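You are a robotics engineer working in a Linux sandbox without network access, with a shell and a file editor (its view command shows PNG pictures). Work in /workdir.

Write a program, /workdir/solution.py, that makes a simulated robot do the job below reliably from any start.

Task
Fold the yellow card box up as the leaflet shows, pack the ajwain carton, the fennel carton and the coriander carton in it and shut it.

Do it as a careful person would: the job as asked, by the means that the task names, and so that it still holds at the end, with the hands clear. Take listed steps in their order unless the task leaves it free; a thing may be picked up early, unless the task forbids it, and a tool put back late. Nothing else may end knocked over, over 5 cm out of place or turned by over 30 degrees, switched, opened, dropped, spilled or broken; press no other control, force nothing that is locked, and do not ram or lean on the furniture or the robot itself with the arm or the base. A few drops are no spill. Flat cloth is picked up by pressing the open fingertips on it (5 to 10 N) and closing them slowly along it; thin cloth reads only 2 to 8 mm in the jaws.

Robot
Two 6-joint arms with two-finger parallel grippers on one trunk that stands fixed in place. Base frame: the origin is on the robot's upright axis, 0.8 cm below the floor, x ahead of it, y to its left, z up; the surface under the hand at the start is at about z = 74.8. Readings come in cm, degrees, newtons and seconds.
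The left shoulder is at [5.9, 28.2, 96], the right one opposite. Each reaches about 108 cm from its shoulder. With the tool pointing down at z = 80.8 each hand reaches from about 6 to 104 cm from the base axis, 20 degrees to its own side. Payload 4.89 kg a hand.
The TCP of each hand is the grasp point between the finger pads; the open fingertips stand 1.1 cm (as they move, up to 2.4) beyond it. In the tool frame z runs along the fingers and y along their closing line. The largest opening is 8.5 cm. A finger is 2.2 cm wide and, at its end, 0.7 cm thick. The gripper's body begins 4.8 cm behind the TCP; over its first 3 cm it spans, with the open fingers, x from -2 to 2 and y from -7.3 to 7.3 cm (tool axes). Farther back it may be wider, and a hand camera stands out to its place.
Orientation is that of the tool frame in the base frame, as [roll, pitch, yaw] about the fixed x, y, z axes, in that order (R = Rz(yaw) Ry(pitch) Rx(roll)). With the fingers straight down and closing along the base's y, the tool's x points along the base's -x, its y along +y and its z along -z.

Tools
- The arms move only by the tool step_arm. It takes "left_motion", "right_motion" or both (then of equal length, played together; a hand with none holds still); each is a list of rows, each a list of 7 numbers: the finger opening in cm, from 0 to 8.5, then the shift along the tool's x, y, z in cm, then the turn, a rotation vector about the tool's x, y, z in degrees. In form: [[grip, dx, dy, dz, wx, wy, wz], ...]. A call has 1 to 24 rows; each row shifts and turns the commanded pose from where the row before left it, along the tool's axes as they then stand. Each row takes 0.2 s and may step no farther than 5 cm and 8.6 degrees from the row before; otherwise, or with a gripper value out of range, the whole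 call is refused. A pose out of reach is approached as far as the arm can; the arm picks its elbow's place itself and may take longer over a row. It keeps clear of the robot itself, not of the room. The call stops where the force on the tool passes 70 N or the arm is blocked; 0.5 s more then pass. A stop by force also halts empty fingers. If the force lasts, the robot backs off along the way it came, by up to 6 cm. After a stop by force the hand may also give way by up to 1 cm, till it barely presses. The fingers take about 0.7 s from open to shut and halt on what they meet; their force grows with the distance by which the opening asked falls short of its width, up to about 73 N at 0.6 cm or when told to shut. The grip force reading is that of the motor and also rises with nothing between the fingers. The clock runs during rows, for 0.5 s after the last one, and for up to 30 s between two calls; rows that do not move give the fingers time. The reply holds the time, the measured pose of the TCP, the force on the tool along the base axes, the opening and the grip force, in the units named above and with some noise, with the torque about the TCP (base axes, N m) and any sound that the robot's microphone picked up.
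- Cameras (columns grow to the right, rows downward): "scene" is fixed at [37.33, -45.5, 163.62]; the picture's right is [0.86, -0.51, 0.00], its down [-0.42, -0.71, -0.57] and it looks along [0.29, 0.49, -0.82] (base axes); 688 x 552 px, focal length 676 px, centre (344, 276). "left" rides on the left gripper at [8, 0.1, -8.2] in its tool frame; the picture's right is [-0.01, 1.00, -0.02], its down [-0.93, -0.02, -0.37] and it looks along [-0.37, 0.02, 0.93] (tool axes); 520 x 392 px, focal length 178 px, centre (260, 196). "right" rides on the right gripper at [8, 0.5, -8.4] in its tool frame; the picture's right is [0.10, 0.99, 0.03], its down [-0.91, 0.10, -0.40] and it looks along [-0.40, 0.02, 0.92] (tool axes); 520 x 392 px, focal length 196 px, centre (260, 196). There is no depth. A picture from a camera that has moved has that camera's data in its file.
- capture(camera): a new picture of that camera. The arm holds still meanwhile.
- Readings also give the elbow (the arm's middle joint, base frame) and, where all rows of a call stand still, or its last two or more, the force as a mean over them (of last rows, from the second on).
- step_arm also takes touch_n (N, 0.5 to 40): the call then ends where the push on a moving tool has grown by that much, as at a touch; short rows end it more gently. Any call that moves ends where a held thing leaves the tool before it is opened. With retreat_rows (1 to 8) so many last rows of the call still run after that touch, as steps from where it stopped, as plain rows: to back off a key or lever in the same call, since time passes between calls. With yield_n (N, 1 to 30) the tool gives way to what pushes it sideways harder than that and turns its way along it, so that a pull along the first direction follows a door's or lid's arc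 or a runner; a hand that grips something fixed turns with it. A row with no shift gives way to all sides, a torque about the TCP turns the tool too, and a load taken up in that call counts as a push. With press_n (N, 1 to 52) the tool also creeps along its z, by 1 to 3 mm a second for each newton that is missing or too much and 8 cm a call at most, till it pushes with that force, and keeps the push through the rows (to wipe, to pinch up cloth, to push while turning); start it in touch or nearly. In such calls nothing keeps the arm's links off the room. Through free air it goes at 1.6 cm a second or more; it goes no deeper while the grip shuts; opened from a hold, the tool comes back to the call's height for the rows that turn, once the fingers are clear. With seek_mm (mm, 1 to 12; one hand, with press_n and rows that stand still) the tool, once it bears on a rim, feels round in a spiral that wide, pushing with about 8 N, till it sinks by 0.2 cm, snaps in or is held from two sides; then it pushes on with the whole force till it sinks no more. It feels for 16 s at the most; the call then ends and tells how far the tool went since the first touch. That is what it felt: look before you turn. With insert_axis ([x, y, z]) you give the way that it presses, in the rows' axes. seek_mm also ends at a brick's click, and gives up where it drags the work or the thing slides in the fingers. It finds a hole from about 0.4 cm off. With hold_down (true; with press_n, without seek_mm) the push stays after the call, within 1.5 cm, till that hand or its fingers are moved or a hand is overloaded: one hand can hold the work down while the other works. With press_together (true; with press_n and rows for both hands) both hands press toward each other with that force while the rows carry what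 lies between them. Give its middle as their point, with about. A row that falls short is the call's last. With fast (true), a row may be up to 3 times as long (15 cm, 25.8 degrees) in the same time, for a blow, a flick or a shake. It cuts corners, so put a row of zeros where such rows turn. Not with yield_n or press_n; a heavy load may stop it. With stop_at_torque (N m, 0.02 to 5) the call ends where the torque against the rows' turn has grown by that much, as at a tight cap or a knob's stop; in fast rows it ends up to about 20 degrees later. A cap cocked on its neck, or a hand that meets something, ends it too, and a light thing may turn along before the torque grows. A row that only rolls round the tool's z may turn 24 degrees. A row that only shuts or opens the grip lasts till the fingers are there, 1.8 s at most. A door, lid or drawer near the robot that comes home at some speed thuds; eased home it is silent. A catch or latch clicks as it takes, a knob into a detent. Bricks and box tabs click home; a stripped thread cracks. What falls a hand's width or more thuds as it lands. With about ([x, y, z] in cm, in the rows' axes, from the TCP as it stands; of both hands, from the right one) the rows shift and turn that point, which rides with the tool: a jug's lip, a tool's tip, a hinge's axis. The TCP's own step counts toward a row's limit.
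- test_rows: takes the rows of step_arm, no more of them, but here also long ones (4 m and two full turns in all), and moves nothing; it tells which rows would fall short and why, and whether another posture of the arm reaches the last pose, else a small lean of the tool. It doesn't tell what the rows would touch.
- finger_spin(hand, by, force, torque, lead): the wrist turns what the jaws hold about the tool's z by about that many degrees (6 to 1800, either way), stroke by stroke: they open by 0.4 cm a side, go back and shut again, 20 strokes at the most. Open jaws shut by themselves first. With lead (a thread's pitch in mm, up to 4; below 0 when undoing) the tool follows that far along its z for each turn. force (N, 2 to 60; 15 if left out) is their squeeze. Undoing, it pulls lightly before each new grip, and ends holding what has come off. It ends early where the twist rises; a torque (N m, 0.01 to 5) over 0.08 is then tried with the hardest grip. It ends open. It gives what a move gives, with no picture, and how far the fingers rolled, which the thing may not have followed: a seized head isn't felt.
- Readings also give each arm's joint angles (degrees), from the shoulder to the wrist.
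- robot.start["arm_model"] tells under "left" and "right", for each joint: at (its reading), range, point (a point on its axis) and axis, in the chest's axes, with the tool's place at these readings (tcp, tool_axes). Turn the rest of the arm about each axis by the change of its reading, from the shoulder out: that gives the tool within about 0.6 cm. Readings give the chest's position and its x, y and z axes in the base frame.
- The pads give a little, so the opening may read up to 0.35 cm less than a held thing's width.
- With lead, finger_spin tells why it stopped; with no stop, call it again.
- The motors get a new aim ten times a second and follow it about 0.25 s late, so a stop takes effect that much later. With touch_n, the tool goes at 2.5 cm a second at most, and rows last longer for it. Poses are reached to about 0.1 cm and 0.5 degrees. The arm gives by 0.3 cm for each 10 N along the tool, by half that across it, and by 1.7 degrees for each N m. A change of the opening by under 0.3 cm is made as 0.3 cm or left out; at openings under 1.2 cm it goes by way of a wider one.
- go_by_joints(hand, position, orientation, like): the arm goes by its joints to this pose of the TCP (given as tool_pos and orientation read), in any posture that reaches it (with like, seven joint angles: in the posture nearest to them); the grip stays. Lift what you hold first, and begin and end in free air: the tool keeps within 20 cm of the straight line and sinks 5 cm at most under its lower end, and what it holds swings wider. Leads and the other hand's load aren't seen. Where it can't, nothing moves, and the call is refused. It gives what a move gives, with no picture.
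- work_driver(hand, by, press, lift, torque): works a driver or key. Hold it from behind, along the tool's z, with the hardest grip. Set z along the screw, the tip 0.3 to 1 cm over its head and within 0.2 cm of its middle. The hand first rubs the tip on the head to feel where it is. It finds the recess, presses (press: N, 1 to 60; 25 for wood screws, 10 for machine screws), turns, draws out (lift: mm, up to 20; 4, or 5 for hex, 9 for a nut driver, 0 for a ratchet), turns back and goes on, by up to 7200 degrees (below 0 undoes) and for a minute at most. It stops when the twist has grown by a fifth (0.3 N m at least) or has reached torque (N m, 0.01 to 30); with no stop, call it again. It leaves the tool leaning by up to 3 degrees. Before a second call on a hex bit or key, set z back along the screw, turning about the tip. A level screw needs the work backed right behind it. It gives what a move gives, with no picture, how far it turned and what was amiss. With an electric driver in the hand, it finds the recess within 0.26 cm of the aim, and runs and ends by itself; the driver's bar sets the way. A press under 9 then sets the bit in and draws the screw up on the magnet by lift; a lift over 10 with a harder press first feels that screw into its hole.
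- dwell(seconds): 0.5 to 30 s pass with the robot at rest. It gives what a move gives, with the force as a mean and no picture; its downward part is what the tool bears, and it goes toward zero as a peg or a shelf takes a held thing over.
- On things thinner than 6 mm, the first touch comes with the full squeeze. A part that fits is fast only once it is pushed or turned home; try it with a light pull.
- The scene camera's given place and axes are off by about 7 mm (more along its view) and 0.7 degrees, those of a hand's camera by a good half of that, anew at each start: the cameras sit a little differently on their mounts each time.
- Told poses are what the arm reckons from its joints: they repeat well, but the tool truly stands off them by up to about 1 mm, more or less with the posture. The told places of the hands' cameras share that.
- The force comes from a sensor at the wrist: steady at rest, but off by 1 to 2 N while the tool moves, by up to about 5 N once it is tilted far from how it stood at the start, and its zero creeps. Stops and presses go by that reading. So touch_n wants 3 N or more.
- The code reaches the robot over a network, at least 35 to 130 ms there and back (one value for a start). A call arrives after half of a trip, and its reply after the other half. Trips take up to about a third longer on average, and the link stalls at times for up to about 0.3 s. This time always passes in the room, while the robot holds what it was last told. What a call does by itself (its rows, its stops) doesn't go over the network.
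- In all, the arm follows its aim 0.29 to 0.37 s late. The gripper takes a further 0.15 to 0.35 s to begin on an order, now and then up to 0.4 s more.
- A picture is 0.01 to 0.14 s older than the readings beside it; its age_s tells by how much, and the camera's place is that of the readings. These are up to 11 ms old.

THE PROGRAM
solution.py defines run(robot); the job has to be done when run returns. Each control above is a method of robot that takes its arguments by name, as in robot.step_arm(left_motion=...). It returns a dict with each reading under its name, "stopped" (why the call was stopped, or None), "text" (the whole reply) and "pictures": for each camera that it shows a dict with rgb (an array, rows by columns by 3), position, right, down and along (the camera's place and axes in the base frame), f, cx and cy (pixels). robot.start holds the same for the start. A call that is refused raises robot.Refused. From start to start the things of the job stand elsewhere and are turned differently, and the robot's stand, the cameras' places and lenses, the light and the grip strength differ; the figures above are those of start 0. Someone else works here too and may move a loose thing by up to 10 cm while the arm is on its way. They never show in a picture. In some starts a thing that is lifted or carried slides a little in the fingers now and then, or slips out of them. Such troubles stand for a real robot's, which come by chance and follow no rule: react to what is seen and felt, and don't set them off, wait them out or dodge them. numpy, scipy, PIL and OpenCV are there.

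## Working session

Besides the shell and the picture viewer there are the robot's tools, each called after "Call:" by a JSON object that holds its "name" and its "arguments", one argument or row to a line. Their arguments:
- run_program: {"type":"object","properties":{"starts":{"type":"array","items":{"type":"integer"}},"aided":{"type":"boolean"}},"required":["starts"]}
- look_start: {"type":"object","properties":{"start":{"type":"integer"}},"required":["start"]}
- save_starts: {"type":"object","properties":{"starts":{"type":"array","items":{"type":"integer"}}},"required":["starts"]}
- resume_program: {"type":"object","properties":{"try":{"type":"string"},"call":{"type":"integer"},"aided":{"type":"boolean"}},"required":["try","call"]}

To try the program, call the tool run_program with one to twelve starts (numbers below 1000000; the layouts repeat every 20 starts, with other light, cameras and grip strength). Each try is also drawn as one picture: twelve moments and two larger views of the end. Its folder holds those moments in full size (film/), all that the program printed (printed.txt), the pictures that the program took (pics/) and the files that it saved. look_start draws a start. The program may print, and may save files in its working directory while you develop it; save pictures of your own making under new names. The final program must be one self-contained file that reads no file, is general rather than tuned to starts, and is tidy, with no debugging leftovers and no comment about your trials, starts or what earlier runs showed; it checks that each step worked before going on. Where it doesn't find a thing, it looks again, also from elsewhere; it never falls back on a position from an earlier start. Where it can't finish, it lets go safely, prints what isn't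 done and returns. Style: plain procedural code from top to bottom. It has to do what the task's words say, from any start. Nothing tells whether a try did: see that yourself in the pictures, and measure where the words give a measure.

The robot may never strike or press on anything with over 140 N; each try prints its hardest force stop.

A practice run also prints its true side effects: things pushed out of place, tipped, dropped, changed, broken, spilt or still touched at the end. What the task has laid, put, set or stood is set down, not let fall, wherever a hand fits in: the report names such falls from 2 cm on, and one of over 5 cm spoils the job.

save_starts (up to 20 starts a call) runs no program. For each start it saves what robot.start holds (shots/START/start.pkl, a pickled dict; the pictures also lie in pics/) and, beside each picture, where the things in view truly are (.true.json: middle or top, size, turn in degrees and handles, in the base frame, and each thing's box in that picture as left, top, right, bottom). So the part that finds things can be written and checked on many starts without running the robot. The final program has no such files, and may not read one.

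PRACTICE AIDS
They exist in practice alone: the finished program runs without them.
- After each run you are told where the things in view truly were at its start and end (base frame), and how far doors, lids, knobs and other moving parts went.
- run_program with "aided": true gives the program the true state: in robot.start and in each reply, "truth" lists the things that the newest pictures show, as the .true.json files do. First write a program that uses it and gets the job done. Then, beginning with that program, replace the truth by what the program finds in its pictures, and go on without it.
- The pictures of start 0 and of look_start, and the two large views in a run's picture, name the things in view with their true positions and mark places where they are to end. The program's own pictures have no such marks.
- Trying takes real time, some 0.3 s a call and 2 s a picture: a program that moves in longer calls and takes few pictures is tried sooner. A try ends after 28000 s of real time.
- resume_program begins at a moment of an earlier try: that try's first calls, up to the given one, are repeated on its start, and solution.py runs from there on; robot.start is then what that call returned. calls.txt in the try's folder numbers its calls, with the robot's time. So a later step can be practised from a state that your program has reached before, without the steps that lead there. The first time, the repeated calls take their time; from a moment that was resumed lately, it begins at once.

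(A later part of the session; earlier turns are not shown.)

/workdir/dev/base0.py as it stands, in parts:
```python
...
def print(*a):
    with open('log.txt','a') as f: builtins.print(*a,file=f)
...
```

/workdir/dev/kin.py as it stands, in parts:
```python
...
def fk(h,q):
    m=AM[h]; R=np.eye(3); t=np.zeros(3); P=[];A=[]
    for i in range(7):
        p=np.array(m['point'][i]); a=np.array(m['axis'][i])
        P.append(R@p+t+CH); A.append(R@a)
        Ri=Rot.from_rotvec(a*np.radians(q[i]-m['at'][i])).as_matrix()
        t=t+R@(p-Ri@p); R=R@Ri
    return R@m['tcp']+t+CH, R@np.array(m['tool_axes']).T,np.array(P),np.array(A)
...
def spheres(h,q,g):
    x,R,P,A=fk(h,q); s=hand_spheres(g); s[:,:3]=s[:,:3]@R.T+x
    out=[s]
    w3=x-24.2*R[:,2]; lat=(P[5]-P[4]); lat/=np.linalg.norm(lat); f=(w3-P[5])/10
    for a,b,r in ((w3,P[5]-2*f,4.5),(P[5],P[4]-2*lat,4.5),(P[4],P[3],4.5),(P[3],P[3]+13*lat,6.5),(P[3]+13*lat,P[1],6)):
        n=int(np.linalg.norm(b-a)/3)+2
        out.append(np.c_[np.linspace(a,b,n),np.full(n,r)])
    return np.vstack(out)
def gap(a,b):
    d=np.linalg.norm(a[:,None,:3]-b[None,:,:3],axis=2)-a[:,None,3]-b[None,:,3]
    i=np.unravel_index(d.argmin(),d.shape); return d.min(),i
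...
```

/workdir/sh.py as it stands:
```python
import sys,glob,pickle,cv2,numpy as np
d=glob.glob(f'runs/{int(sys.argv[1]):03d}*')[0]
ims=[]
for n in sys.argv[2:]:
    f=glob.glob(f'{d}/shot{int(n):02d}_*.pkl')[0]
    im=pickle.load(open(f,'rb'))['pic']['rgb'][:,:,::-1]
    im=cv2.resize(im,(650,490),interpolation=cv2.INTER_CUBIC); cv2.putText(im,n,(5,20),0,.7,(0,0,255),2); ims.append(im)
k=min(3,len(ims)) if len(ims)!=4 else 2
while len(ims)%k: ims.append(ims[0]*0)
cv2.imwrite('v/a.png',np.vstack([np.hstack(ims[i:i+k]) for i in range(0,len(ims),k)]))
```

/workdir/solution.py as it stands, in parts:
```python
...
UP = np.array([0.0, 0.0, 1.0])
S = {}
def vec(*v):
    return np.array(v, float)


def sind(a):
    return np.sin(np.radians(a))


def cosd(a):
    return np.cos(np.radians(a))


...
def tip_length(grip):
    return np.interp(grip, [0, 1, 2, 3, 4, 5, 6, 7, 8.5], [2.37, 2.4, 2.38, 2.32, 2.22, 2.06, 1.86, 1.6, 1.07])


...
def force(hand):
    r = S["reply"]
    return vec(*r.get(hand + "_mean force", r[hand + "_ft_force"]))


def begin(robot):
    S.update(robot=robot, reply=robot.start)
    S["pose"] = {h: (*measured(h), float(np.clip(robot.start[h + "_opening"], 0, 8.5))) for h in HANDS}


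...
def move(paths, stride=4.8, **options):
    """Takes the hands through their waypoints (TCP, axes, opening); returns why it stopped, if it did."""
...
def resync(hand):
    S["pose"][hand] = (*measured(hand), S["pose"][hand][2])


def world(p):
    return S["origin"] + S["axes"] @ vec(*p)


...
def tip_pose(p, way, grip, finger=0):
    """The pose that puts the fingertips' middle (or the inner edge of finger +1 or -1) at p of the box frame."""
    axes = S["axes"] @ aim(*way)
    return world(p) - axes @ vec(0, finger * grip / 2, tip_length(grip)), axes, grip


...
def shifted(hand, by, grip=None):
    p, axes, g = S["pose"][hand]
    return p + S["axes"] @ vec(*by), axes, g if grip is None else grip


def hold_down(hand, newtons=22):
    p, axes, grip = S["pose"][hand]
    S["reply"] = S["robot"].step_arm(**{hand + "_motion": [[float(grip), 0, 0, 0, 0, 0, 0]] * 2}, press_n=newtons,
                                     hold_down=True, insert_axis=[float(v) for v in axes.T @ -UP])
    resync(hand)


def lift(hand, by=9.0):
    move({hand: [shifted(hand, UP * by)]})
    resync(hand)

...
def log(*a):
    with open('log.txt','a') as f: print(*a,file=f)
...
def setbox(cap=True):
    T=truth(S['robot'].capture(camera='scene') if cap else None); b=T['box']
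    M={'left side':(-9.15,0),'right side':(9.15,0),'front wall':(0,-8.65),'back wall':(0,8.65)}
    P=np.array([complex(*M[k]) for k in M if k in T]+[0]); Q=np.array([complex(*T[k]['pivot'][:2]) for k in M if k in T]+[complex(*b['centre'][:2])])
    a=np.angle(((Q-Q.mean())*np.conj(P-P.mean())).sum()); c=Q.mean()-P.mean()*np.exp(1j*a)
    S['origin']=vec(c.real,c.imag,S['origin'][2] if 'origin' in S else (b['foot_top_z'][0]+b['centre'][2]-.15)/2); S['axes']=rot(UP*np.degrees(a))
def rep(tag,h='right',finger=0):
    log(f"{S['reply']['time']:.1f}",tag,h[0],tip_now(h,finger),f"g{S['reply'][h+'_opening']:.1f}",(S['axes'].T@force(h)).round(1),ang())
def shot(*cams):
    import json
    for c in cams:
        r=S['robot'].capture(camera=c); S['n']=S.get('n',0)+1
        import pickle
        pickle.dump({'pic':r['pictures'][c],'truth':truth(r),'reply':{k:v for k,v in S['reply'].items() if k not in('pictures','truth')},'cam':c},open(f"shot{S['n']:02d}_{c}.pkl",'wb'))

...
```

Call:
{"name": "resume_program", "arguments": {
  "try": "011_start0",
  "call": 94,
  "aided": true
}}

```text
start 0: the program ran to its end; ended at 225 s after 36 calls; force stops 1, the hardest at 70 N; side effects: seed box is still touched; picture: runs/014_start0/film.png
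truly, at the start (base frame, cm): yellow card box middle [68.0, 10.9, 74.9], turned -12.0 degrees; ajwain carton middle [63.7, -15.2, 75.9], turned 126.0 degrees; yellow card box inside top [68.0, 11.0, 75.1], turned -12.0 degrees; fennel carton middle [72.9, -29.4, 75.9], turned 29.0 degrees; coriander carton middle [61.8, -26.1, 75.9], turned -106.0 degrees; yellow card box lid middle [72.5, 32.0, 74.9], turned to 0.0 degrees (shut 90.0, open 0.0); yellow card box back wall middle [70.3, 21.7, 74.9], turned to -0.0 degrees (shut 90.0, open 0.0); yellow card box left lid wing middle [62.2, 34.5, 74.9], turned to 0.0 degrees (shut 90.0, open 0.0); yellow card box left back ear middle [59.0, 24.1, 74.9], turned to 0.0 degrees (shut 90.0, open 0.0); yellow card box lid flap middle [74.6, 41.9, 74.9], turned to 0.0 degrees (shut 90.0, open 0.0); yellow card box right lid wing middle [82.9, 30.1, 74.9], turned to 0.0 degrees (shut 90.0, open 0.0); yellow card box right back ear middle [81.6, 19.2, 74.9], turned to 0.0 degrees (shut 90.0, open 0.0); yellow card box left side middle [56.7, 13.3, 74.9], turned to 0.0 degrees (shut 90.0, open 0.0); yellow card box right side middle [79.3, 8.5, 74.9], turned to 0.0 degrees (shut 90.0, open 0.0); yellow card box front wall middle [65.7, 0.0, 74.9], turned to -0.0 degrees (shut 90.0, open 0.0); yellow card box left front ear middle [54.3, 2.3, 74.9], turned to -0.0 degrees (shut 90.0, open 0.0)
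truly, at the end (base frame, cm): yellow card box middle [68.4, 10.9, 74.9], turned -12.0 degrees; ajwain carton middle [63.7, -15.2, 75.9], turned 126.0 degrees; yellow card box inside top [68.4, 11.1, 75.1], turned -12.0 degrees; fennel carton middle [72.9, -29.4, 75.9], turned 29.0 degrees; coriander carton middle [61.8, -26.1, 75.9], turned -106.0 degrees; yellow card box inner wall middle [66.4, 1.2, 80.7], turned to 71.1 degrees (shut 90.0, open 0.0); yellow card box wall top middle [66.0, -0.6, 79.0], turned to 20.8 degrees (shut 90.0, open 0.0); yellow card box back wall middle [70.7, 21.7, 74.9], turned to 0.0 degrees (shut 90.0, open 0.0); yellow card box left back ear middle [63.3, 21.4, 77.7], turned to 69.3 degrees (shut 90.0, open 0.0); yellow card box right back ear middle [77.2, 18.5, 77.7], turned to 69.6 degrees (shut 90.0, open 0.0); yellow card box front wall middle [66.3, 1.0, 76.8], turned to 51.7 degrees (shut 90.0, open 0.0); yellow card box left side middle [59.0, 12.9, 77.3], turned to 79.6 degrees (shut 90.0, open 0.0); yellow card box right side middle [77.8, 8.9, 77.3], turned to 80.0 degrees (shut 90.0, open 0.0); yellow card box left front ear middle [60.0, 3.6, 77.8], turned to 79.3 degrees (shut 90.0, open 0.0); yellow card box right front ear middle [73.2, 0.9, 77.8], turned to 79.6 degrees (shut 90.0, open 0.0); yellow card box lid middle [72.8, 32.1, 74.9], turned to -0.0 degrees (shut 90.0, open 0.0)
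truly, parts that move: yellow card box lid turns from 90 (shut) to 0 (open) degrees: 0 at the start, 0 to 0 on the way, -0 at the end; yellow card box back wall turns from 90 (shut) to 0 (open) degrees: -0 at the start, -0 to 2.4 on the way, 0 at the end; yellow card box left lid wing turns from 90 (shut) to 0 (open) degrees: 0 at the start, 0 to 0 on the way, 0 at the end; yellow card box left back ear turns from 90 (shut) to 0 (open) degrees: 0 at the start, 0 to 69.4 on the way, 69.3 at the end; yellow card box lid flap turns from 90 (shut) to 0 (open) degrees: 0 at the start, 0 to 0 on the way, 0 at the end; yellow card box right lid wing turns from 90 (shut) to 0 (open) degrees: 0 at the start, 0 to 0 on the way, 0 at the end; yellow card box right back ear turns from 90 (shut) to 0 (open) degrees: 0 at the start, 0 to 69.7 on the way, 69.6 at the end; yellow card box left side turns from 90 (shut) to 0 (open) degrees: 0 at the start, 0 to 87.3 on the way, 79.6 at the end
```

```bash
cd /workdir && ./lg
```

```text
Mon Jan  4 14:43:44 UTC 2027
/workdir/runs/014_start0
184.6 up r [ -0.   -10.43   8.9 ] g5.6 [ 0.8 -0.1 -0.1] fw=72 iw=7 lbe=69 lfe=83 ls=72 rbe=70 rfe=83 rs=72 wt=8 | [0.  0.  0.1] -12
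185.8 grip 67.5 r [-0.   -9.14  8.06] g0.3 [ 0.1 -1.2  3.9] fw=86 lbe=69 lfe=88 ls=72 rbe=70 rfe=88 rs=72 wt=2 | [0.  0.  0.1] -12
186.9 0.17 r [ 0.01 -9.94  7.88] g0.3 [0.2 0.8 1.7] fw=74 iw=9 lbe=69 lfe=84 ls=72 rbe=70 rfe=84 rs=72 wt=9 | [0.  0.  0.1] -12
188.0 0.33 r [  0.01 -10.72   7.45] g0.3 [0.4 1.2 1.6] fw=62 iw=21 lbe=69 lfe=79 ls=72 rbe=70 rfe=79 rs=72 wt=14 | [0.  0.  0.1] -12
189.1 0.50 r [  0.02 -11.46   6.81] g0.3 [ 1.4 -0.3  3.2] fw=50 iw=39 lbe=69 lfe=73 ls=72 rbe=70 rfe=73 rs=72 wt=14 | [0.  0.  0.1] -12
190.3 0.67 r [  0.04 -12.02   5.98] g0.3 [-0.3 -1.8  2.8] fw=38 iw=56 lbe=69 lfe=70 ls=72 rbe=70 rfe=70 rs=72 wt=14 | [0.  0.  0.1] -12
191.5 0.83 r [  0.03 -12.43   4.96] g0.3 [-1.  -3.3  2.7] fw=27 iw=75 lbe=69 lfe=70 ls=72 rbe=70 rfe=70 rs=72 wt=13 | [0.  0.  0.1] -12
192.6 1.00 r [  0.01 -12.63   3.8 ] g0.3 [-2.4 -5.8  2.9] fw=15 iw=94 lbe=69 lfe=70 ls=72 rbe=70 rfe=70 rs=72 wt=11 | [0.  0.  0.1] -12
195.1 held r [  0.01 -12.64   3.76] g0.3 [-1.1 -5.5  2.8] fw=15 iw=96 lbe=69 lfe=70 ls=72 rbe=70 rfe=70 rs=72 wt=10 | [0.  0.  0.1] -12
196.7 back r [  0.03 -11.51   6.8 ] g0.3 [-2.7 -3.2 -0.9] fw=51 iw=50 lbe=69 lfe=73 ls=72 rbe=70 rfe=73 rs=72 wt=2 | [0.  0.  0.1] -12
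198.4 free r [ -0.   -11.41  10.87] g4.0 [-0.1 -0.4 -1.5] fw=39 iw=50 lbe=69 lfe=70 ls=72 rbe=70 rfe=70 rs=72 wt=2 | [0.  0.  0.1] -12
202.2 50 50 r [  0.06 -11.54   7.72] g5.6 [2.8 4.2 1.7] fw=47 iw=59 lbe=69 lfe=71 ls=72 rbe=70 rfe=71 rs=72 wt=2 | [0.  0.  0.1] -12
203.1 60 58 r [ 0.01 -9.7   7.91] g5.6 [3.5 4.2 1. ] fw=57 iw=64 lbe=69 lfe=76 ls=71 rbe=70 rfe=76 rs=72 wt=3 | [0.  0.  0.1] -12
204.0 70 68 r [ 0.05 -7.84  7.53] g5.6 [3.6 4.  1.8] fw=67 iw=71 lbe=69 lfe=81 ls=71 rbe=70 rfe=81 rs=72 wt=5 | [0.  0.  0.1] -12
204.9 80 80 r [ 0.06 -6.19  6.81] g5.6 [3.7 3.4 5.6] fw=78 iw=77 lbe=69 lfe=90 ls=71 rbe=70 rfe=89 rs=72 wt=6 | [0.  0.  0.1] -12
206.4 90 8.1 r [ 0.04 -5.84  6.58] g5.2 [ 0.3  6.5 12.1] fw=81 iw=78 lbe=69 lfe=94 ls=72 rbe=70 rfe=93 rs=72 wt=6 | [0.  0.  0.1] -12
STOP stopped in row 1 (right hand): the held thing left the tool; the commanded pose is now the measured one
209.5 100 2.0 r [ 0.05 -5.53  6.18] g4.8 [-1.4  3.1  4.1] fw=86 iw=81 lbe=69 lfe=102 ls=74 rbe=70 rfe=101 rs=74 wt=5 | [0.  0.  0.1] -12
['stopped in row 1 (right hand): the held thing left the tool; the commanded pose is now the measured one']
211.1 110 16.2 r [ 0.07 -5.28  5.91] g4.6 [ 0.  10.5 23. ] fw=88 iw=84 lbe=69 lfe=106 ls=75 rbe=70 rfe=104 rs=76 wt=4 | [0.  0.  0.1] -12
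212.7 120 27.0 r [ 0.08 -5.16  5.65] g4.3 [ 0.2 11.9 26.5] fw=89 iw=90 lbe=69 lfe=108 ls=77 rbe=70 rfe=107 rs=77 wt=1 | [0.  0.  0.1] -12
214.2 130 41.5 r [ 0.07 -5.02  5.36] g4.0 [-2.8 16.  30. ] fw=92 iw=94 lbe=69 lfe=112 ls=80 rbe=70 rfe=111 rs=80 wt=-2 | [0.  0.  0.1] -12
215.7 140 60.5 r [ 0.08 -5.03  5.17] g3.8 [-5.2 15.4 35.6] fw=93 iw=98 lbe=69 lfe=113 ls=82 rbe=70 rfe=112 rs=82 wt=-3 | [0.  0.  0.1] -12
217.3 150 65.0 r [ 0.06 -5.19  5.02] g3.5 [-6.2 16.2 39.9] fw=92 iw=103 lbe=69 lfe=112 ls=83 rbe=70 rfe=111 rs=83 wt=-4 | [0.  0.  0.1] -12
218.3 160 59.3 r [ 0.07 -5.3   4.87] g3.3 [-6.9 13.7 41.6] fw=92 iw=103 lbe=69 lfe=112 ls=85 rbe=70 rfe=111 rs=84 wt=-2 | [0.  0.  0.1] -12
STOP stopped in row 1 (left hand): the force on the tool passed its limit at 70 N (the readings are from after the stop); the commanded pose is now the measured one
220.2 170 19.5 r [ 0.23 -6.49  4.19] g2.0 [ 0.9 -3.5 -3.4] bw=2 fw=90 iw=130 lbe=69 lfe=90 ls=86 rbe=70 rfe=90 rs=86 wt=11 | [0.1 0.  0.5] -12 TILT2
['stops so far: 1, the hardest at 70 N', 'stopped in row 1 (left hand): the force on the tool passed its limit at 70 N (the readings are from after the stop); the commanded pose is now the measured one']
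221.1 180 44.7 r [ 0.21 -7.    3.32] g1.7 [ 1.3  3.4 19.3] fw=90 iw=129 lbe=69 lfe=90 ls=87 rbe=70 rfe=90 rs=87 wt=24 | [0.1 0.1 0.1] -12
['stops so far: 1, the hardest at 70 N']
222.6 70.3 r [ 0.21 -7.55  3.29] g1.1 [ 0.7 -0.1 20.3] fw=91 iw=127 lbe=69 lfe=90 ls=87 rbe=70 rfe=90 rs=87 wt=43 | [0.1 0.1 0.1] -12
['stops so far: 1, the hardest at 70 N']
225.1 off r [-0.   -8.18  9.47] g4.0 [ 0.2  0.6 -1.5] fw=52 iw=71 lbe=69 lfe=79 ls=80 rbe=70 rfe=80 rs=80 wt=21 | [0.1 0.  0.1] -12
```

```bash
cd /workdir
cat > dev/e10.py <<'EOF'
def sounds():
    s=[l for l in S['reply']['text'].split('\n') if not l.startswith(('left','right','chest','time'))]
    if s: log(s)
def corners(outer, inner, down):
    outer, inner = vec(*outer), vec(*inner)
    grip = float(np.linalg.norm(inner - outer))
    y = (inner - outer) / grip
    x = np.cross(y, down); x /= np.linalg.norm(x)
    axes = S["axes"] @ np.column_stack([x, y, np.cross(x, y)])
    return world((outer + inner) / 2) - axes @ vec(1.1, 0, tip_length(grip)), axes, min(grip,8.5)
def run(robot):
    begin(robot); setbox()
    hand='right'
    dr=lambda a:vec(-cosd(a),sind(a))
    def chain(fw,wt,iw,d): return vec(-8.65,.15)+4.8*dr(fw)+.7*dr(fw+wt)+d*dr(fw+wt+iw)
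    po=lambda y,z,t=-12,g=5.5: tip_pose((0,y,z),(0,0,t),g,-1)
    up=[po(-8.65-10.1*cosd(a)+.3,10.1*sind(a)-1.05) for a in range(15,80,8)]
    gr=lambda fw,wt,iw,g,b=0: tip_pose((0,*(chain(fw,wt,iw,2.4)+b*dr(fw+wt+iw+90))),(0,0,fw+wt+iw-90),g)
    move({hand:[po(-20,7),po(-20,3),po(-19.6,0.95),po(-19,0.95)]+up}); rep('up',hand,-1)
    move({hand:[gr(87,0,0,3.5),gr(87,0,0,0.1)]}); rep(f"grip {S['reply']['right_finger_force']}",hand)
    for k in np.linspace(0,1,7)[1:]:
        move({hand:[gr(87-77*q,110*q,0,.1,0.25) for q in (k-1/12,k)]}); rep(f'{k:.2f}',hand)
    S['reply']=robot.dwell(seconds=2); rep('held',hand)
    move({hand:[gr(10+40*q,110-55*q,0,.1) for q in (.25,.5,.75,1)]}); rep('back',hand)
    move({hand:[gr(50,55,0,4),shifted(hand,(0,0,4),4)]}); rep('free',hand)
    face=lambda fw,wt,iw,d=3.0: vec(-3.7,*(chain(fw,wt,iw,d)+.15*dr(fw+wt+iw-90)))
    down=vec(0,sind(20),-cosd(20))
    def both(c,x,dy=1.2,z=3.9): return corners((x,c[1]+dy,z),c,down)
    c=face(35,45,0)
    resync('left'); lift('left')
    way=(-90,0,20)
    move({hand:[both(c+[0,-2,4],-11,z=8),both(c+[0,-1,0],-11)],'left':[tip_pose((9.7,0,9),way,5),tip_pose((9.7,0,2.2),way,5)]}); rep('pre','left')
    move({'left':[tip_pose((9.15,0,2.2),way,3),tip_pose((9.15,0,2.2),way,0)]}); rep('gripped','left')
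    hold_down('left',10); rep('held','left')
    shot('right','left')
    for fw,wt,iw,x in((45,55,3,-11),(55,58,4,-11),(63,60,5,-11),(66,61,5,-10.1),(68,62,5,-9.25),(78,66,6,-9.25),(85,72,7,-9.25),(88,80,7,-9.25),(88,88,7,-9.25)):
        c=face(fw,wt,iw); move({hand:[both(c,x)]}); rep(f'{fw} {wt}',hand,1)
    shot('right','left')
    R=np.linalg.norm(c-vec(-9.25,c[1]+1.2,3.9))
    def swing(psi,el,tilt,R=R): return corners(c+R*vec(-cosd(psi)*cosd(el),-sind(psi)*cosd(el),sind(el)),c,vec(-sind(psi)*sind(tilt),cosd(psi)*sind(tilt),-cosd(tilt)))
    move({hand:[swing(-12,0,20),swing(-12,9,20)]}); rep('raised',hand,1)
    move({hand:[swing(p,9,np.interp(p,[-12,90],[20,8])) for p in np.linspace(-5,90,13)]}); rep('spun',hand,1)
    lower=lambda fw,h=2: vec(-3.7,*(vec(-8.65,.15)+h*dr(fw)+.15*dr(fw-90)))
    move({hand:[swing(90,e,np.interp(e,[-32,9],[0,8])) for e in (1,-7,-15,-23,-31)]}); rep('lowered',hand,1)
    shot('right','left')
    for th in (95,105,115,125,135,145,155,165,172,180):
        wt=min(th-7,95-(th>160)*5); fw=88+2*(th>140)
        move({hand:[corners(lower(fw),face(fw,wt,th-wt),-UP)]}); rep(f"{th} {S['reply']['right_finger_force']}",hand,1); sounds()
        if th in(145,): shot('left')
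        if np.linalg.norm(force(hand))>45: break
    else:
      for g in(.6,):
        move({hand:[shifted(hand,(0,0,0),g)]}); rep(f"{S['reply']['right_finger_force']}",hand,1); sounds()
    move({hand:[shifted(hand,(0,0,0),4),shifted(hand,(0,0,7),4)]}); rep('off')
    shot('left','right','scene')
EOF
./mk e10
```

```text
(no output)
```

Call:
{"name": "resume_program", "arguments": {
  "try": "011_start0",
  "call": 94,
  "aided": true
}}

```text
start 0: the program ran to its end; ended at 246 s after 50 calls; force stops 0; side effects: seed box inner is still touched; seed box right side is still touched; picture: runs/015_start0/film.png
truly, at the start (base frame, cm): yellow card box middle [68.0, 10.9, 74.9], turned -12.0 degrees; ajwain carton middle [63.7, -15.2, 75.9], turned 126.0 degrees; yellow card box inside top [68.0, 11.0, 75.1], turned -12.0 degrees; fennel carton middle [72.9, -29.4, 75.9], turned 29.0 degrees; coriander carton middle [61.8, -26.1, 75.9], turned -106.0 degrees; yellow card box lid middle [72.5, 32.0, 74.9], turned to 0.0 degrees (shut 90.0, open 0.0); yellow card box back wall middle [70.3, 21.7, 74.9], turned to -0.0 degrees (shut 90.0, open 0.0); yellow card box left lid wing middle [62.2, 34.5, 74.9], turned to 0.0 degrees (shut 90.0, open 0.0); yellow card box left back ear middle [59.0, 24.1, 74.9], turned to 0.0 degrees (shut 90.0, open 0.0); yellow card box lid flap middle [74.6, 41.9, 74.9], turned to 0.0 degrees (shut 90.0, open 0.0); yellow card box right lid wing middle [82.9, 30.1, 74.9], turned to 0.0 degrees (shut 90.0, open 0.0); yellow card box right back ear middle [81.6, 19.2, 74.9], turned to 0.0 degrees (shut 90.0, open 0.0); yellow card box left side middle [56.7, 13.3, 74.9], turned to 0.0 degrees (shut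 90.0, open 0.0); yellow card box right side middle [79.3, 8.5, 74.9], turned to 0.0 degrees (shut 90.0, open 0.0); yellow card box front wall middle [65.7, 0.0, 74.9], turned to -0.0 degrees (shut 90.0, open 0.0); yellow card box left front ear middle [54.3, 2.3, 74.9], turned to -0.0 degrees (shut 90.0, open 0.0)
truly, at the end (base frame, cm): yellow card box middle [68.3, 11.1, 74.9], turned -12.0 degrees; ajwain carton middle [63.7, -15.2, 75.9], turned 126.0 degrees; yellow card box inside top [68.4, 11.2, 75.1], turned -12.0 degrees; fennel carton middle [72.9, -29.4, 75.9], turned 29.0 degrees; coriander carton middle [61.8, -26.1, 75.9], turned -106.0 degrees; yellow card box right side middle [77.3, 9.2, 77.3], turned to 90.1 degrees (shut 90.0, open 0.0); yellow card box wall top middle [66.5, 2.6, 80.0], turned to 38.3 degrees (shut 90.0, open 0.0); yellow card box inner wall middle [66.8, 4.0, 78.3], turned to 110.7 degrees (shut 90.0, open 0.0); yellow card box front wall middle [66.5, 2.5, 77.3], turned to 87.3 degrees (shut 90.0, open 0.0); yellow card box left front ear middle [60.5, 4.2, 77.4], turned to 89.4 degrees (shut 90.0, open 0.0); yellow card box right front ear middle [72.7, 1.6, 77.3], turned to 89.5 degrees (shut 90.0, open 0.0); yellow card box right back ear middle [76.7, 18.8, 77.3], turned to 69.6 degrees (shut 90.0, open 0.0); yellow card box left side middle [59.3, 13.0, 77.3], turned to 89.2 degrees (shut 90.0, open 0.0); yellow card box back wall middle [70.6, 21.9, 74.9], turned to 0.0 degrees (shut 90.0, open 0.0); yellow card box right lid wing middle [83.2, 30.4, 74.9], turned to 0.0 degrees (shut 90.0, open 0.0); yellow card box lid middle [72.8, 32.2, 74.9], turned to -0.0 degrees (shut 90.0, open 0.0)
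truly, parts that move: yellow card box lid turns from 90 (shut) to 0 (open) degrees: 0 at the start, 0 to 0 on the way, -0 at the end; yellow card box back wall turns from 90 (shut) to 0 (open) degrees: -0 at the start, -0 to -0 on the way, 0 at the end; yellow card box left lid wing turns from 90 (shut) to 0 (open) degrees: 0 at the start, 0 to 0 on the way, 0 at the end; yellow card box left back ear turns from 90 (shut) to 0 (open) degrees: 0 at the start, 0 to 69.4 on the way, 69.2 at the end; yellow card box lid flap turns from 90 (shut) to 0 (open) degrees: 0 at the start, 0 to 0 on the way, 0 at the end; yellow card box right lid wing turns from 90 (shut) to 0 (open) degrees: 0 at the start, 0 to 0 on the way, 0 at the end; yellow card box right back ear turns from 90 (shut) to 0 (open) degrees: 0 at the start, 0 to 69.7 on the way, 69.6 at the end; yellow card box left side turns from 90 (shut) to 0 (open) degrees: 0 at the start, 0 to 92 on the way, 89.2 at the end
```

```bash
cd /workdir && ./lg
```

```text
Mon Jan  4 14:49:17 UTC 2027
/workdir/runs/015_start0
184.6 up r [  0.04 -10.45   8.86] g5.6 [0.6 0.1 0.7] fw=72 iw=8 lbe=69 lfe=83 ls=72 rbe=70 rfe=83 rs=72 wt=9 | [0.  0.  0.1] -12
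185.8 grip 67.5 r [ 0.05 -9.18  8.07] g0.3 [ 0.7 -1.4  1.2] fw=85 lbe=69 lfe=88 ls=72 rbe=70 rfe=88 rs=72 wt=2 | [0.  0.  0.1] -12
187.0 0.17 r [ 0.06 -9.6   7.97] g0.3 [3.8 0.2 3.9] fw=77 iw=8 lbe=69 lfe=85 ls=72 rbe=70 rfe=85 rs=72 wt=8 | [0.  0.  0.1] -12
188.1 0.33 r [  0.06 -10.25   7.67] g0.3 [ 3.9 -0.6  7.1] fw=67 iw=16 lbe=69 lfe=81 ls=72 rbe=70 rfe=81 rs=72 wt=15 | [0.  0.  0.1] -12
189.1 0.50 r [  0.06 -10.99   7.12] g0.3 [ 0.1 -4.5  9.4] fw=55 iw=32 lbe=69 lfe=76 ls=72 rbe=70 rfe=76 rs=72 wt=16 | [0.  0.  0.1] -12
190.3 0.67 r [  0.06 -11.62   6.27] g0.3 [ -1.9 -10.2  11.5] fw=42 iw=51 lbe=69 lfe=70 ls=72 rbe=70 rfe=70 rs=72 wt=17 | [0.  0.  0.1] -12
191.5 0.83 r [  0.05 -12.12   5.19] g0.3 [ -1.3 -16.7  11.4] fw=29 iw=71 lbe=69 lfe=70 ls=72 rbe=70 rfe=70 rs=72 wt=17 | [0.  0.  0.1] -12
192.6 1.00 r [  0.1  -12.37   3.83] g0.3 [ -1.5 -19.8   7.3] fw=15 iw=91 lbe=69 lfe=70 ls=72 rbe=70 rfe=70 rs=72 wt=17 | [0.  0.1 0.1] -12
195.1 held r [  0.11 -12.34   3.8 ] g0.3 [ -1.1 -19.4   6.9] fw=14 iw=91 lbe=69 lfe=70 ls=72 rbe=70 rfe=70 rs=72 wt=17 | [0.1 0.2 0.1] -12
196.6 back r [  0.11 -11.08   6.9 ] g0.3 [ 3.1 -3.5 -0.4] fw=52 iw=47 lbe=69 lfe=74 ls=72 rbe=70 rfe=74 rs=72 wt=6 | [0.1 0.2 0.1] -12
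198.3 free r [ -0.   -10.9   10.98] g4.0 [ 0.  -0.5 -1.8] fw=38 iw=47 lbe=69 lfe=70 ls=72 rbe=70 rfe=70 rs=72 wt=6 | [0.1 0.2 0.1] -12
203.1 pre l [ 9.58 -0.07  2.22] g5.0 [ 0.5  0.3 -0.3] fw=38 iw=47 lbe=69 lfe=70 ls=72 rbe=70 rfe=70 rs=72 wt=6 | [0.1 0.2 0.1] -12
204.8 gripped l [ 9.08 -0.11  2.27] g0.3 [0.6 0.5 0.8] fw=30 iw=47 lbe=69 lfe=70 ls=72 rbe=70 rfe=84 rs=89 wt=6 | [-0.1  0.2  0.1] -12
205.9 held l [ 9.07 -0.11  2.27] g0.3 [-0.7 -0.1  7.6] fw=30 iw=47 lbe=69 lfe=70 ls=72 rbe=70 rfe=84 rs=89 wt=6 | [-0.1  0.2  0.1] -12
207.6 45 55 r [ -3.66 -12.54   6.84] g8.1 [-1.   1.8  3.5] fw=42 iw=58 lbe=69 lfe=70 ls=72 rbe=70 rfe=86 rs=90 wt=7 | [-0.1  0.2  0.1] -12
208.5 55 58 r [ -3.69 -11.05   6.99] g8.1 [-1.5  0.9  3.1] fw=51 iw=64 lbe=69 lfe=73 ls=71 rbe=70 rfe=87 rs=90 wt=8 | [-0.1  0.2  0.1] -12
209.4 63 60 r [-3.68 -9.88  7.03] g8.1 [-0.3  1.   3.4] fw=59 iw=67 lbe=69 lfe=77 ls=71 rbe=70 rfe=88 rs=90 wt=9 | [-0.1  0.2  0.1] -12
210.9 66 61 r [-3.68 -9.45  7.04] g7.4 [-2.5  0.7  2.9] fw=60 iw=68 lbe=69 lfe=82 ls=79 rbe=70 rfe=88 rs=90 wt=10 | [-0.1  0.2  0.1] -12
212.4 68 62 r [-3.78 -9.16  6.9 ] g6.5 [-4.1 -0.4  4.1] fw=61 iw=71 lbe=69 lfe=89 ls=92 rbe=70 rfe=88 rs=90 wt=10 | [-0.   0.3  0.1] -12
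213.3 78 66 r [-3.68 -7.74  6.54] g6.4 [-3.2  0.2  4.3] fw=70 iw=75 lbe=69 lfe=89 ls=91 rbe=70 rfe=88 rs=90 wt=11 | [0.1 0.3 0.1] -13
STOP stopped in row 1 (right hand): the held thing left the tool; the commanded pose is now the measured one
214.8 85 72 r [-3.81 -6.8   6.13] g6.0 [-0.3  0.5  5.4] fw=76 iw=82 lbe=69 lfe=89 ls=92 rbe=70 rfe=89 rs=90 wt=13 | [0.2 0.4 0.1] -13
215.7 88 80 r [-3.76 -6.18  5.45] g6.0 [-2.8  0.4  9.3] fw=82 iw=104 lbe=69 lfe=89 ls=90 rbe=70 rfe=89 rs=90 wt=16 | [0.2 0.4 0.1] -13
STOP stopped in row 1 (right hand): the held thing left the tool; the commanded pose is now the measured one
217.3 88 88 r [-3.85 -6.07  5.23] g5.7 [-0.1  1.4  5.6] fw=80 iw=110 lbe=69 lfe=89 ls=91 rbe=70 rfe=89 rs=90 wt=14 | [0.2 0.4 0.1] -13
218.9 raised r [-3.73 -5.95  5.15] g5.7 [ 5.7  4.9 11.9] fw=80 iw=113 lbe=69 lfe=89 ls=91 rbe=70 rfe=89 rs=90 wt=14 | [0.2 0.4 0.1] -13
224.2 spun r [-2.58 -5.1   4.65] g5.8 [-0.7 -1.4  0.4] fw=66 iw=102 lbe=69 lfe=90 ls=85 rbe=70 rfe=88 rs=90 wt=11 | [0.1 0.2 0.1] -12
225.9 lowered r [-2.57 -5.08  4.86] g5.8 [2.  2.8 3.7] fw=72 iw=108 lbe=69 lfe=91 ls=89 rbe=70 rfe=89 rs=90 wt=12 | [0.1 0.2 0.1] -12
227.6 95 2.5 r [-2.54 -5.17  4.87] g4.8 [0.3 0.9 3.8] fw=74 iw=103 lbe=69 lfe=87 ls=86 rbe=70 rfe=89 rs=90 wt=11 | [0.1 0.2 0.1] -12
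229.1 105 5.3 r [-2.56 -5.19  4.15] g4.2 [1.4 1.3 2.5] fw=79 iw=110 lbe=69 lfe=88 ls=87 rbe=70 rfe=89 rs=90 wt=11 | [0.1 0.3 0.1] -12
STOP stopped in row 1 (right hand): the held thing left the tool; the commanded pose is now the measured one
230.8 115 5.2 r [-2.56 -5.23  3.8 ] g4.0 [2.3 3.  1.5] fw=80 iw=112 lbe=69 lfe=89 ls=88 rbe=70 rfe=89 rs=90 wt=12 | [0.1 0.2 0.1] -12
['stopped in row 1 (right hand): the held thing left the tool; the commanded pose is now the measured one']
STOP stopped in row 1 (right hand): the held thing left the tool; the commanded pose is now the measured one
232.2 125 4.3 r [-2.59 -5.53  3.53] g3.5 [2.1 2.7 0.2] fw=82 iw=117 lbe=69 lfe=89 ls=89 rbe=70 rfe=89 rs=90 wt=12 | [-0.   0.2  0.1] -12
['stopped in row 1 (right hand): the held thing left the tool; the commanded pose is now the measured one']
234.0 135 4.7 r [-2.64 -5.65  3.22] g3.3 [1.1 7.4 4.8] fw=85 iw=122 lbe=69 lfe=89 ls=90 rbe=70 rfe=89 rs=90 wt=11 | [-0.   0.2  0.1] -12
235.6 145 0.6 r [-2.57 -6.04  2.64] g2.8 [0.5 2.3 2.8] fw=89 iw=131 lbe=69 lfe=90 ls=89 rbe=70 rfe=90 rs=90 wt=12 | [-0.   0.2  0.1] -12
237.2 155 2.1 r [-2.57 -6.39  2.38] g2.3 [2.5 3.6 1.9] fw=90 iw=137 lbe=69 lfe=90 ls=89 rbe=70 rfe=90 rs=90 wt=13 | [0.  0.1 0.1] -12
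238.8 165 13.0 r [-2.53 -6.81  2.29] g2.0 [1.9 2.6 3.1] fw=90 iw=136 lbe=69 lfe=90 ls=89 rbe=70 rfe=90 rs=90 wt=21 | [0.  0.  0.1] -11
240.3 172 26.8 r [-2.56 -7.13  2.19] g1.8 [1.8 0.4 2.2] fw=91 iw=132 lbe=69 lfe=90 ls=90 rbe=70 rfe=90 rs=90 wt=31 | [0.  0.1 0.1] -11
242.4 180 35.7 r [-2.54 -7.61  2.1 ] g1.4 [-1.7 -4.5  3.4] fw=91 iw=125 lbe=69 lfe=90 ls=90 rbe=70 rfe=90 rs=90 wt=52 | [-0.   0.2  0.1] -12
243.6 72.7 r [-2.55 -7.67  2.14] g1.2 [-1.5 -4.6  3.8] fw=91 iw=124 lbe=69 lfe=90 ls=90 rbe=70 rfe=90 rs=91 wt=55 | [0.1 0.2 0.1] -12
245.5 off r [-2.62 -8.13  2.58] g4.1 [-0.4  0.6  0.7] fw=87 iw=111 lbe=69 lfe=89 ls=89 rbe=70 rfe=90 rs=90 wt=38 | [-0.   0.2  0.1] -12
```

```bash
cd /workdir && tail -8 runs/015*/calls.txt | cut -c1-400; python3 - <<'EOF'
import pickle,glob
d=pickle.load(open(sorted(glob.glob('/workdir/runs/015*/shot*'))[-1],'rb'))
print(d['reply']['text'])
EOF
ls runs/015*; python3 sh.py 15 1 2 3 4 7 10
```

```text
137 238.8 s step_arm
138 240.3 s step_arm
139 242.4 s step_arm
140 243.6 s step_arm
141 245.5 s step_arm
142 245.6 s capture
143 245.7 s capture
144 245.7 s capture
time: 245.5
left_tool_pos: [77.37, 9.72, 79.26]
left_orientation: [179.9, 20.3, 78.0]
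left_ft_force: [0.9, 0.1, 10.6]
left_still pressing with: 10
left_ft_torque: [-0.07, 0.16, 0.01]
left_opening: 0.29
left_finger_force: 67.0
left_joint angles: [8.2, 50.3, 0.0, 72.1, 121.1, 69.7, -94.0]
left_elbow: [38.31, 36.69, 123.18]
right_tool_pos: [64.08, 3.74, 79.55]
right_orientation: [-173.2, 0.1, 168.1]
right_ft_force: [-0.3, 0.7, 0.7]
right_ft_torque: [0.07, -0.06, 0.03]
right_opening: 4.08
right_finger_force: 0.8
right_joint angles: [29.5, 47.7, 0.0, 73.5, 116.7, 95.1, 41.6]
right_elbow: [32.98, -25.89, 124.58]
right hand out of reach, approached as far as the arm can: row 1 (row 1: the arm can't take that pose from this posture; short by 0.0 cm and 4.0 degrees)
right joints allow a turn about the tool's z of: [130.0, -210.0]
chest position: [-0.02, 0.0, 96.0]
chest axes: [[1.0, 0.0, 0.0003], [0.0, 1.0, 0.0], [-0.0003, 0.0, 1.0]]
calls.txt
film
film.png
log.txt
pics
printed.txt
shot01_right.pkl
shot02_left.pkl
shot03_right.pkl
shot04_left.pkl
shot05_right.pkl
shot06_left.pkl
shot07_left.pkl
shot08_left.pkl
shot09_right.pkl
shot10_scene.pkl
solution.py
```

View /workdir/v/a.png

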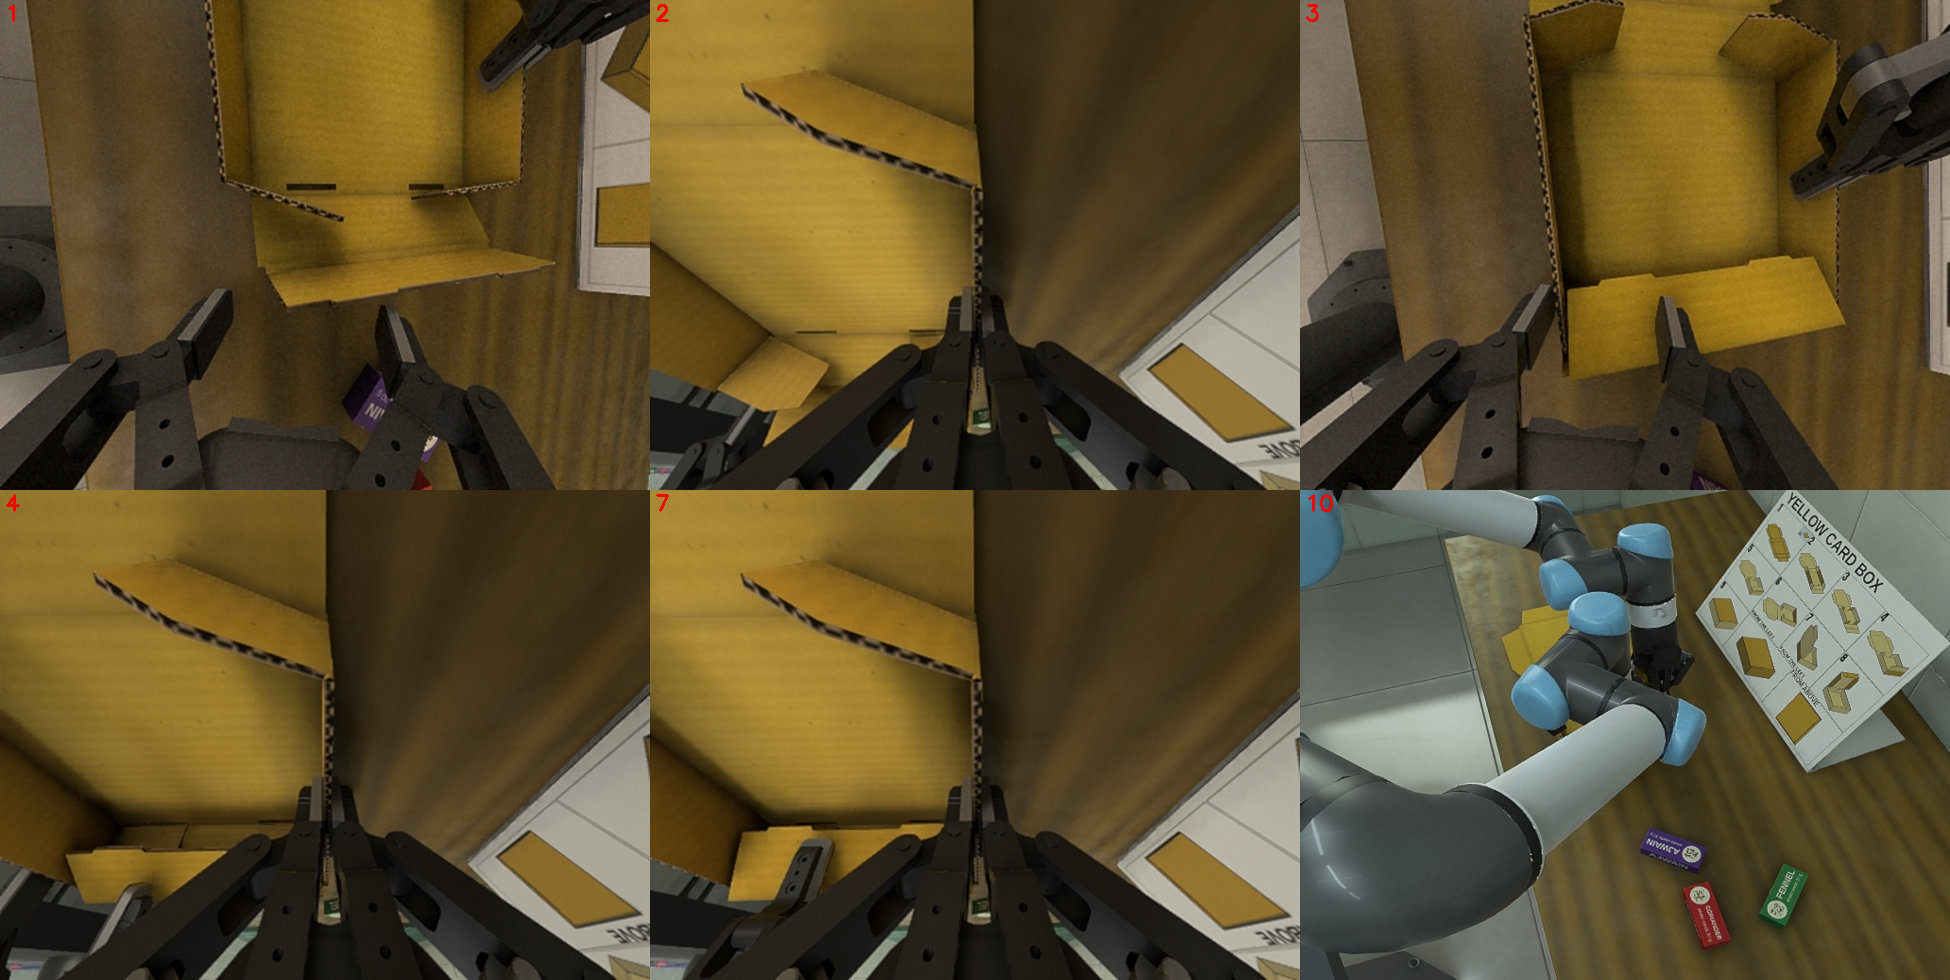

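```bash
cd /workdir && cat dev/kin.py; python3 - <<'EOF'
import pickle,glob
s=pickle.load(open('/workdir/shots/0/start.pkl','rb'))
import json
print(json.dumps(s['arm_model']['right']))
for f in sorted(glob.glob('/workdir/runs/015*/shot*'))[:7]:
    d=pickle.load(open(f,'rb')); print(f[-16:],d['reply']['right_orientation'],d['reply']['right_joint angles'],[ (k,v) for k,v in d['reply'].items() if 'hand' in k])
EOF
```

```text
import numpy as np,pickle
from scipy.spatial.transform import Rotation as Rot
D0=pickle.load(open('/workdir/shots/0/start.pkl','rb'))
AM=D0['arm_model']; CH=np.array([0,0,96.])
def fk(h,q):
    m=AM[h]; R=np.eye(3); t=np.zeros(3); P=[];A=[]
    for i in range(7):
        p=np.array(m['point'][i]); a=np.array(m['axis'][i])
        P.append(R@p+t+CH); A.append(R@a)
        Ri=Rot.from_rotvec(a*np.radians(q[i]-m['at'][i])).as_matrix()
        t=t+R@(p-Ri@p); R=R@Ri
    return R@m['tcp']+t+CH, R@np.array(m['tool_axes']).T,np.array(P),np.array(A)
def ik(h,p,R,q=None,n=60):
    q=np.array(AM[h]['at'] if q is None else q,float); rg=np.array(AM[h]['range'])
    for _ in range(n):
        x,Rx,P,A=fk(h,q)
        e=np.r_[p-x,20*Rot.from_matrix(R@Rx.T).as_rotvec()]
        if np.linalg.norm(e)<0.02: break
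        J=np.vstack([np.cross(A,x-P).T,20*A.T])
        dq=np.degrees(J.T@np.linalg.solve(J@J.T+0.5*np.eye(6),e))
        q=np.clip(q+dq/max(1,abs(dq).max()/15),rg[:,0],rg[:,1])
    return q,np.linalg.norm(e)
def ext(g): return np.interp(g,[0,2,4,6,8.5],[2.37,2.39,2.21,1.88,1.07])
def hand_spheres(g):
    e=ext(g); s=[]
    for k in(1,-1):
        s+=[[0,k*(g/2+.3),e-.8,.9],[0,k*(g/2+.6),e-2.7,1.2],[0,k*(g/2+1.8),e-4.8,1.6],[0,k*(g/4+3.8),e/2-6,1.4],[0,k*5.8,-7-g/5,1.4],[0,k*(1+g/4),-5,2]]
    s+=[[0,0,-9.5,4.2],[0,0,-13,4],[0,0,-17,4],[0,0,-21,4.2],[0,0,-26,4.6],[8.3,0,-9.3,2.8],[-5,0,-9,1.8]]
    return np.array(s)
def spheres(h,q,g):
    x,R,P,A=fk(h,q); s=hand_spheres(g); s[:,:3]=s[:,:3]@R.T+x
    out=[s]
    w3=x-24.2*R[:,2]; lat=(P[5]-P[4]); lat/=np.linalg.norm(lat); f=(w3-P[5])/10
    for a,b,r in ((w3,P[5]-2*f,4.5),(P[5],P[4]-2*lat,4.5),(P[4],P[3],4.5),(P[3],P[3]+13*lat,6.5),(P[3]+13*lat,P[1],6)):
        n=int(np.linalg.norm(b-a)/3)+2
        out.append(np.c_[np.linspace(a,b,n),np.full(n,r)])
    return np.vstack(out)
def gap(a,b):
    d=np.linalg.norm(a[:,None,:3]-b[None,:,:3],axis=2)-a[:,None,3]-b[None,:,3]
    i=np.unravel_index(d.argmin(),d.shape); return d.min(),i
if __name__=='__main__':
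    D=np.diag([-1.,1,-1])
    for lean in (0,15,30,45):
        R=Rot.from_euler('x',lean,degrees=True).as_matrix()@Rot.from_euler('z',90,degrees=True).as_matrix()@D
        row=[]
        for x in (50,60,70,80,90):
            q=None
            for y in range(-10,80,2):
                q,e=ik('right',np.array([x,y,77.]),R,q)
                if e>0.1 or q[3]<15: break
            row.append((x,y-2))
        print(lean,row)
{"at": [-11.47, 16.31, 0.0, 82.02, 98.32, 90.0, -11.5], "range": [[-170.0, 170.0], [-95.0, 112.0], [0.0, 0.0], [2.0, 164.0], [-66.0, 273.0], [-170.0, 170.0], [-175.0, 175.0]], "point": [[6.0, -42.0, 0.0], [8.74, -28.48, 0.0], [8.74, -28.48, 0.0], [17.84, -43.69, 40.79], [55.85, -51.4, 35.11], [58.37, -38.95, 35.11], [68.17, -40.94, 25.11]], "axis": [[0.0, 0.0, 1.0], [0.1989, 0.98, 0.0], [0.0, 0.0, 0.0], [0.1989, 0.98, 0.0], [-0.1989, -0.98, 0.0], [-0.98, 0.1989, 0.0001], [-0.0001, 0.0, -1.0]], "slides": [false, false, false, false, false, false, false], "tcp": [68.17, -40.94, 10.9], "tool_axes": [[-1.0, -0.0006, 0.0001], [-0.0006, 1.0, 0.0], [-0.0001, 0.0, -1.0]]}
shot01_right.pkl [159.4, -19.8, 76.1] [25.0, 33.8, 0.0, 116.5, 178.4, 88.5, 132.9] []
/shot02_left.pkl [159.4, -19.8, 76.1] [25.0, 33.8, 0.0, 116.5, 178.4, 88.5, 132.9] []
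shot03_right.pkl [167.5, -19.9, 70.5] [30.2, 39.0, 0.0, 100.1, 162.3, 87.2, 142.5] [('stopped in row 1 (right hand)', 'the held thing left the tool; the commanded pose is now the measured one')]
/shot04_left.pkl [167.5, -19.9, 70.5] [30.2, 39.0, 0.0, 100.1, 162.3, 87.2, 142.5] [('stopped in row 1 (right hand)', 'the held thing left the tool; the commanded pose is now the measured one')]
shot05_right.pkl [148.9, -0.1, 168.5] [18.6, 41.9, 0.0, 98.1, 156.8, 63.4, 34.1] []
/shot06_left.pkl [148.9, -0.1, 168.5] [18.6, 41.9, 0.0, 98.1, 156.8, 63.4, 34.1] []
/shot07_left.pkl [172.0, -0.1, 168.1] [25.7, 43.8, 0.0, 84.1, 132.6, 83.6, 37.9] []
```

```bash
cd /workdir/dev && python3 - <<'EOF'
from kin import *
ql=[8.2, 50.3, 0.0, 72.1, 121.1, 69.7, -94.0]; qr=[29.5, 47.7, 0.0, 73.5, 116.7, 95.1, 41.6]
a=spheres('left',ql,.3); b=spheres('right',qr,4)
g,i=gap(a,b); print(g,a[i[0]],b[i[1]],i)
np.set_printoptions(precision=1,suppress=True)
for h,q in(('left',ql),('right',qr)):
    x,R,P,A=fk(h,q); print(h,x,R[:,2],'\n',P)
EOF
grep -c . ../runs/015*/printed.txt; head -c 1500 ../runs/015*/printed.txt
```

```text
4.389756985864624 [ 67.23956083  19.6407942  102.18826662   4.5       ] [ 64.6607456    6.7678244  105.28825119   4.6       ] (np.int64(23), np.int64(16))
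left [77.4  9.7 79.2] [-0.1 -0.3 -0.9] 
 [[  6.   42.   96. ]
 [  4.   28.3  96. ]
 [  4.   28.3  96. ]
 [ 38.3  36.6 123.1]
 [ 71.   31.9 102.1]
 [ 69.2  19.4 102.1]
 [ 78.4  14.5  92.5]]
right [64.   3.8 79.5] [-0.  -0.1 -1. ] 
 [[  6.  -42.   96. ]
 [ -0.8 -30.   96. ]
 [ -0.8 -30.   96. ]
 [ 33.  -25.9 124.6]
 [ 62.2  -9.4 104.3]
 [ 55.9   1.7 104.3]
 [ 64.4   5.4  93.6]]
0
```

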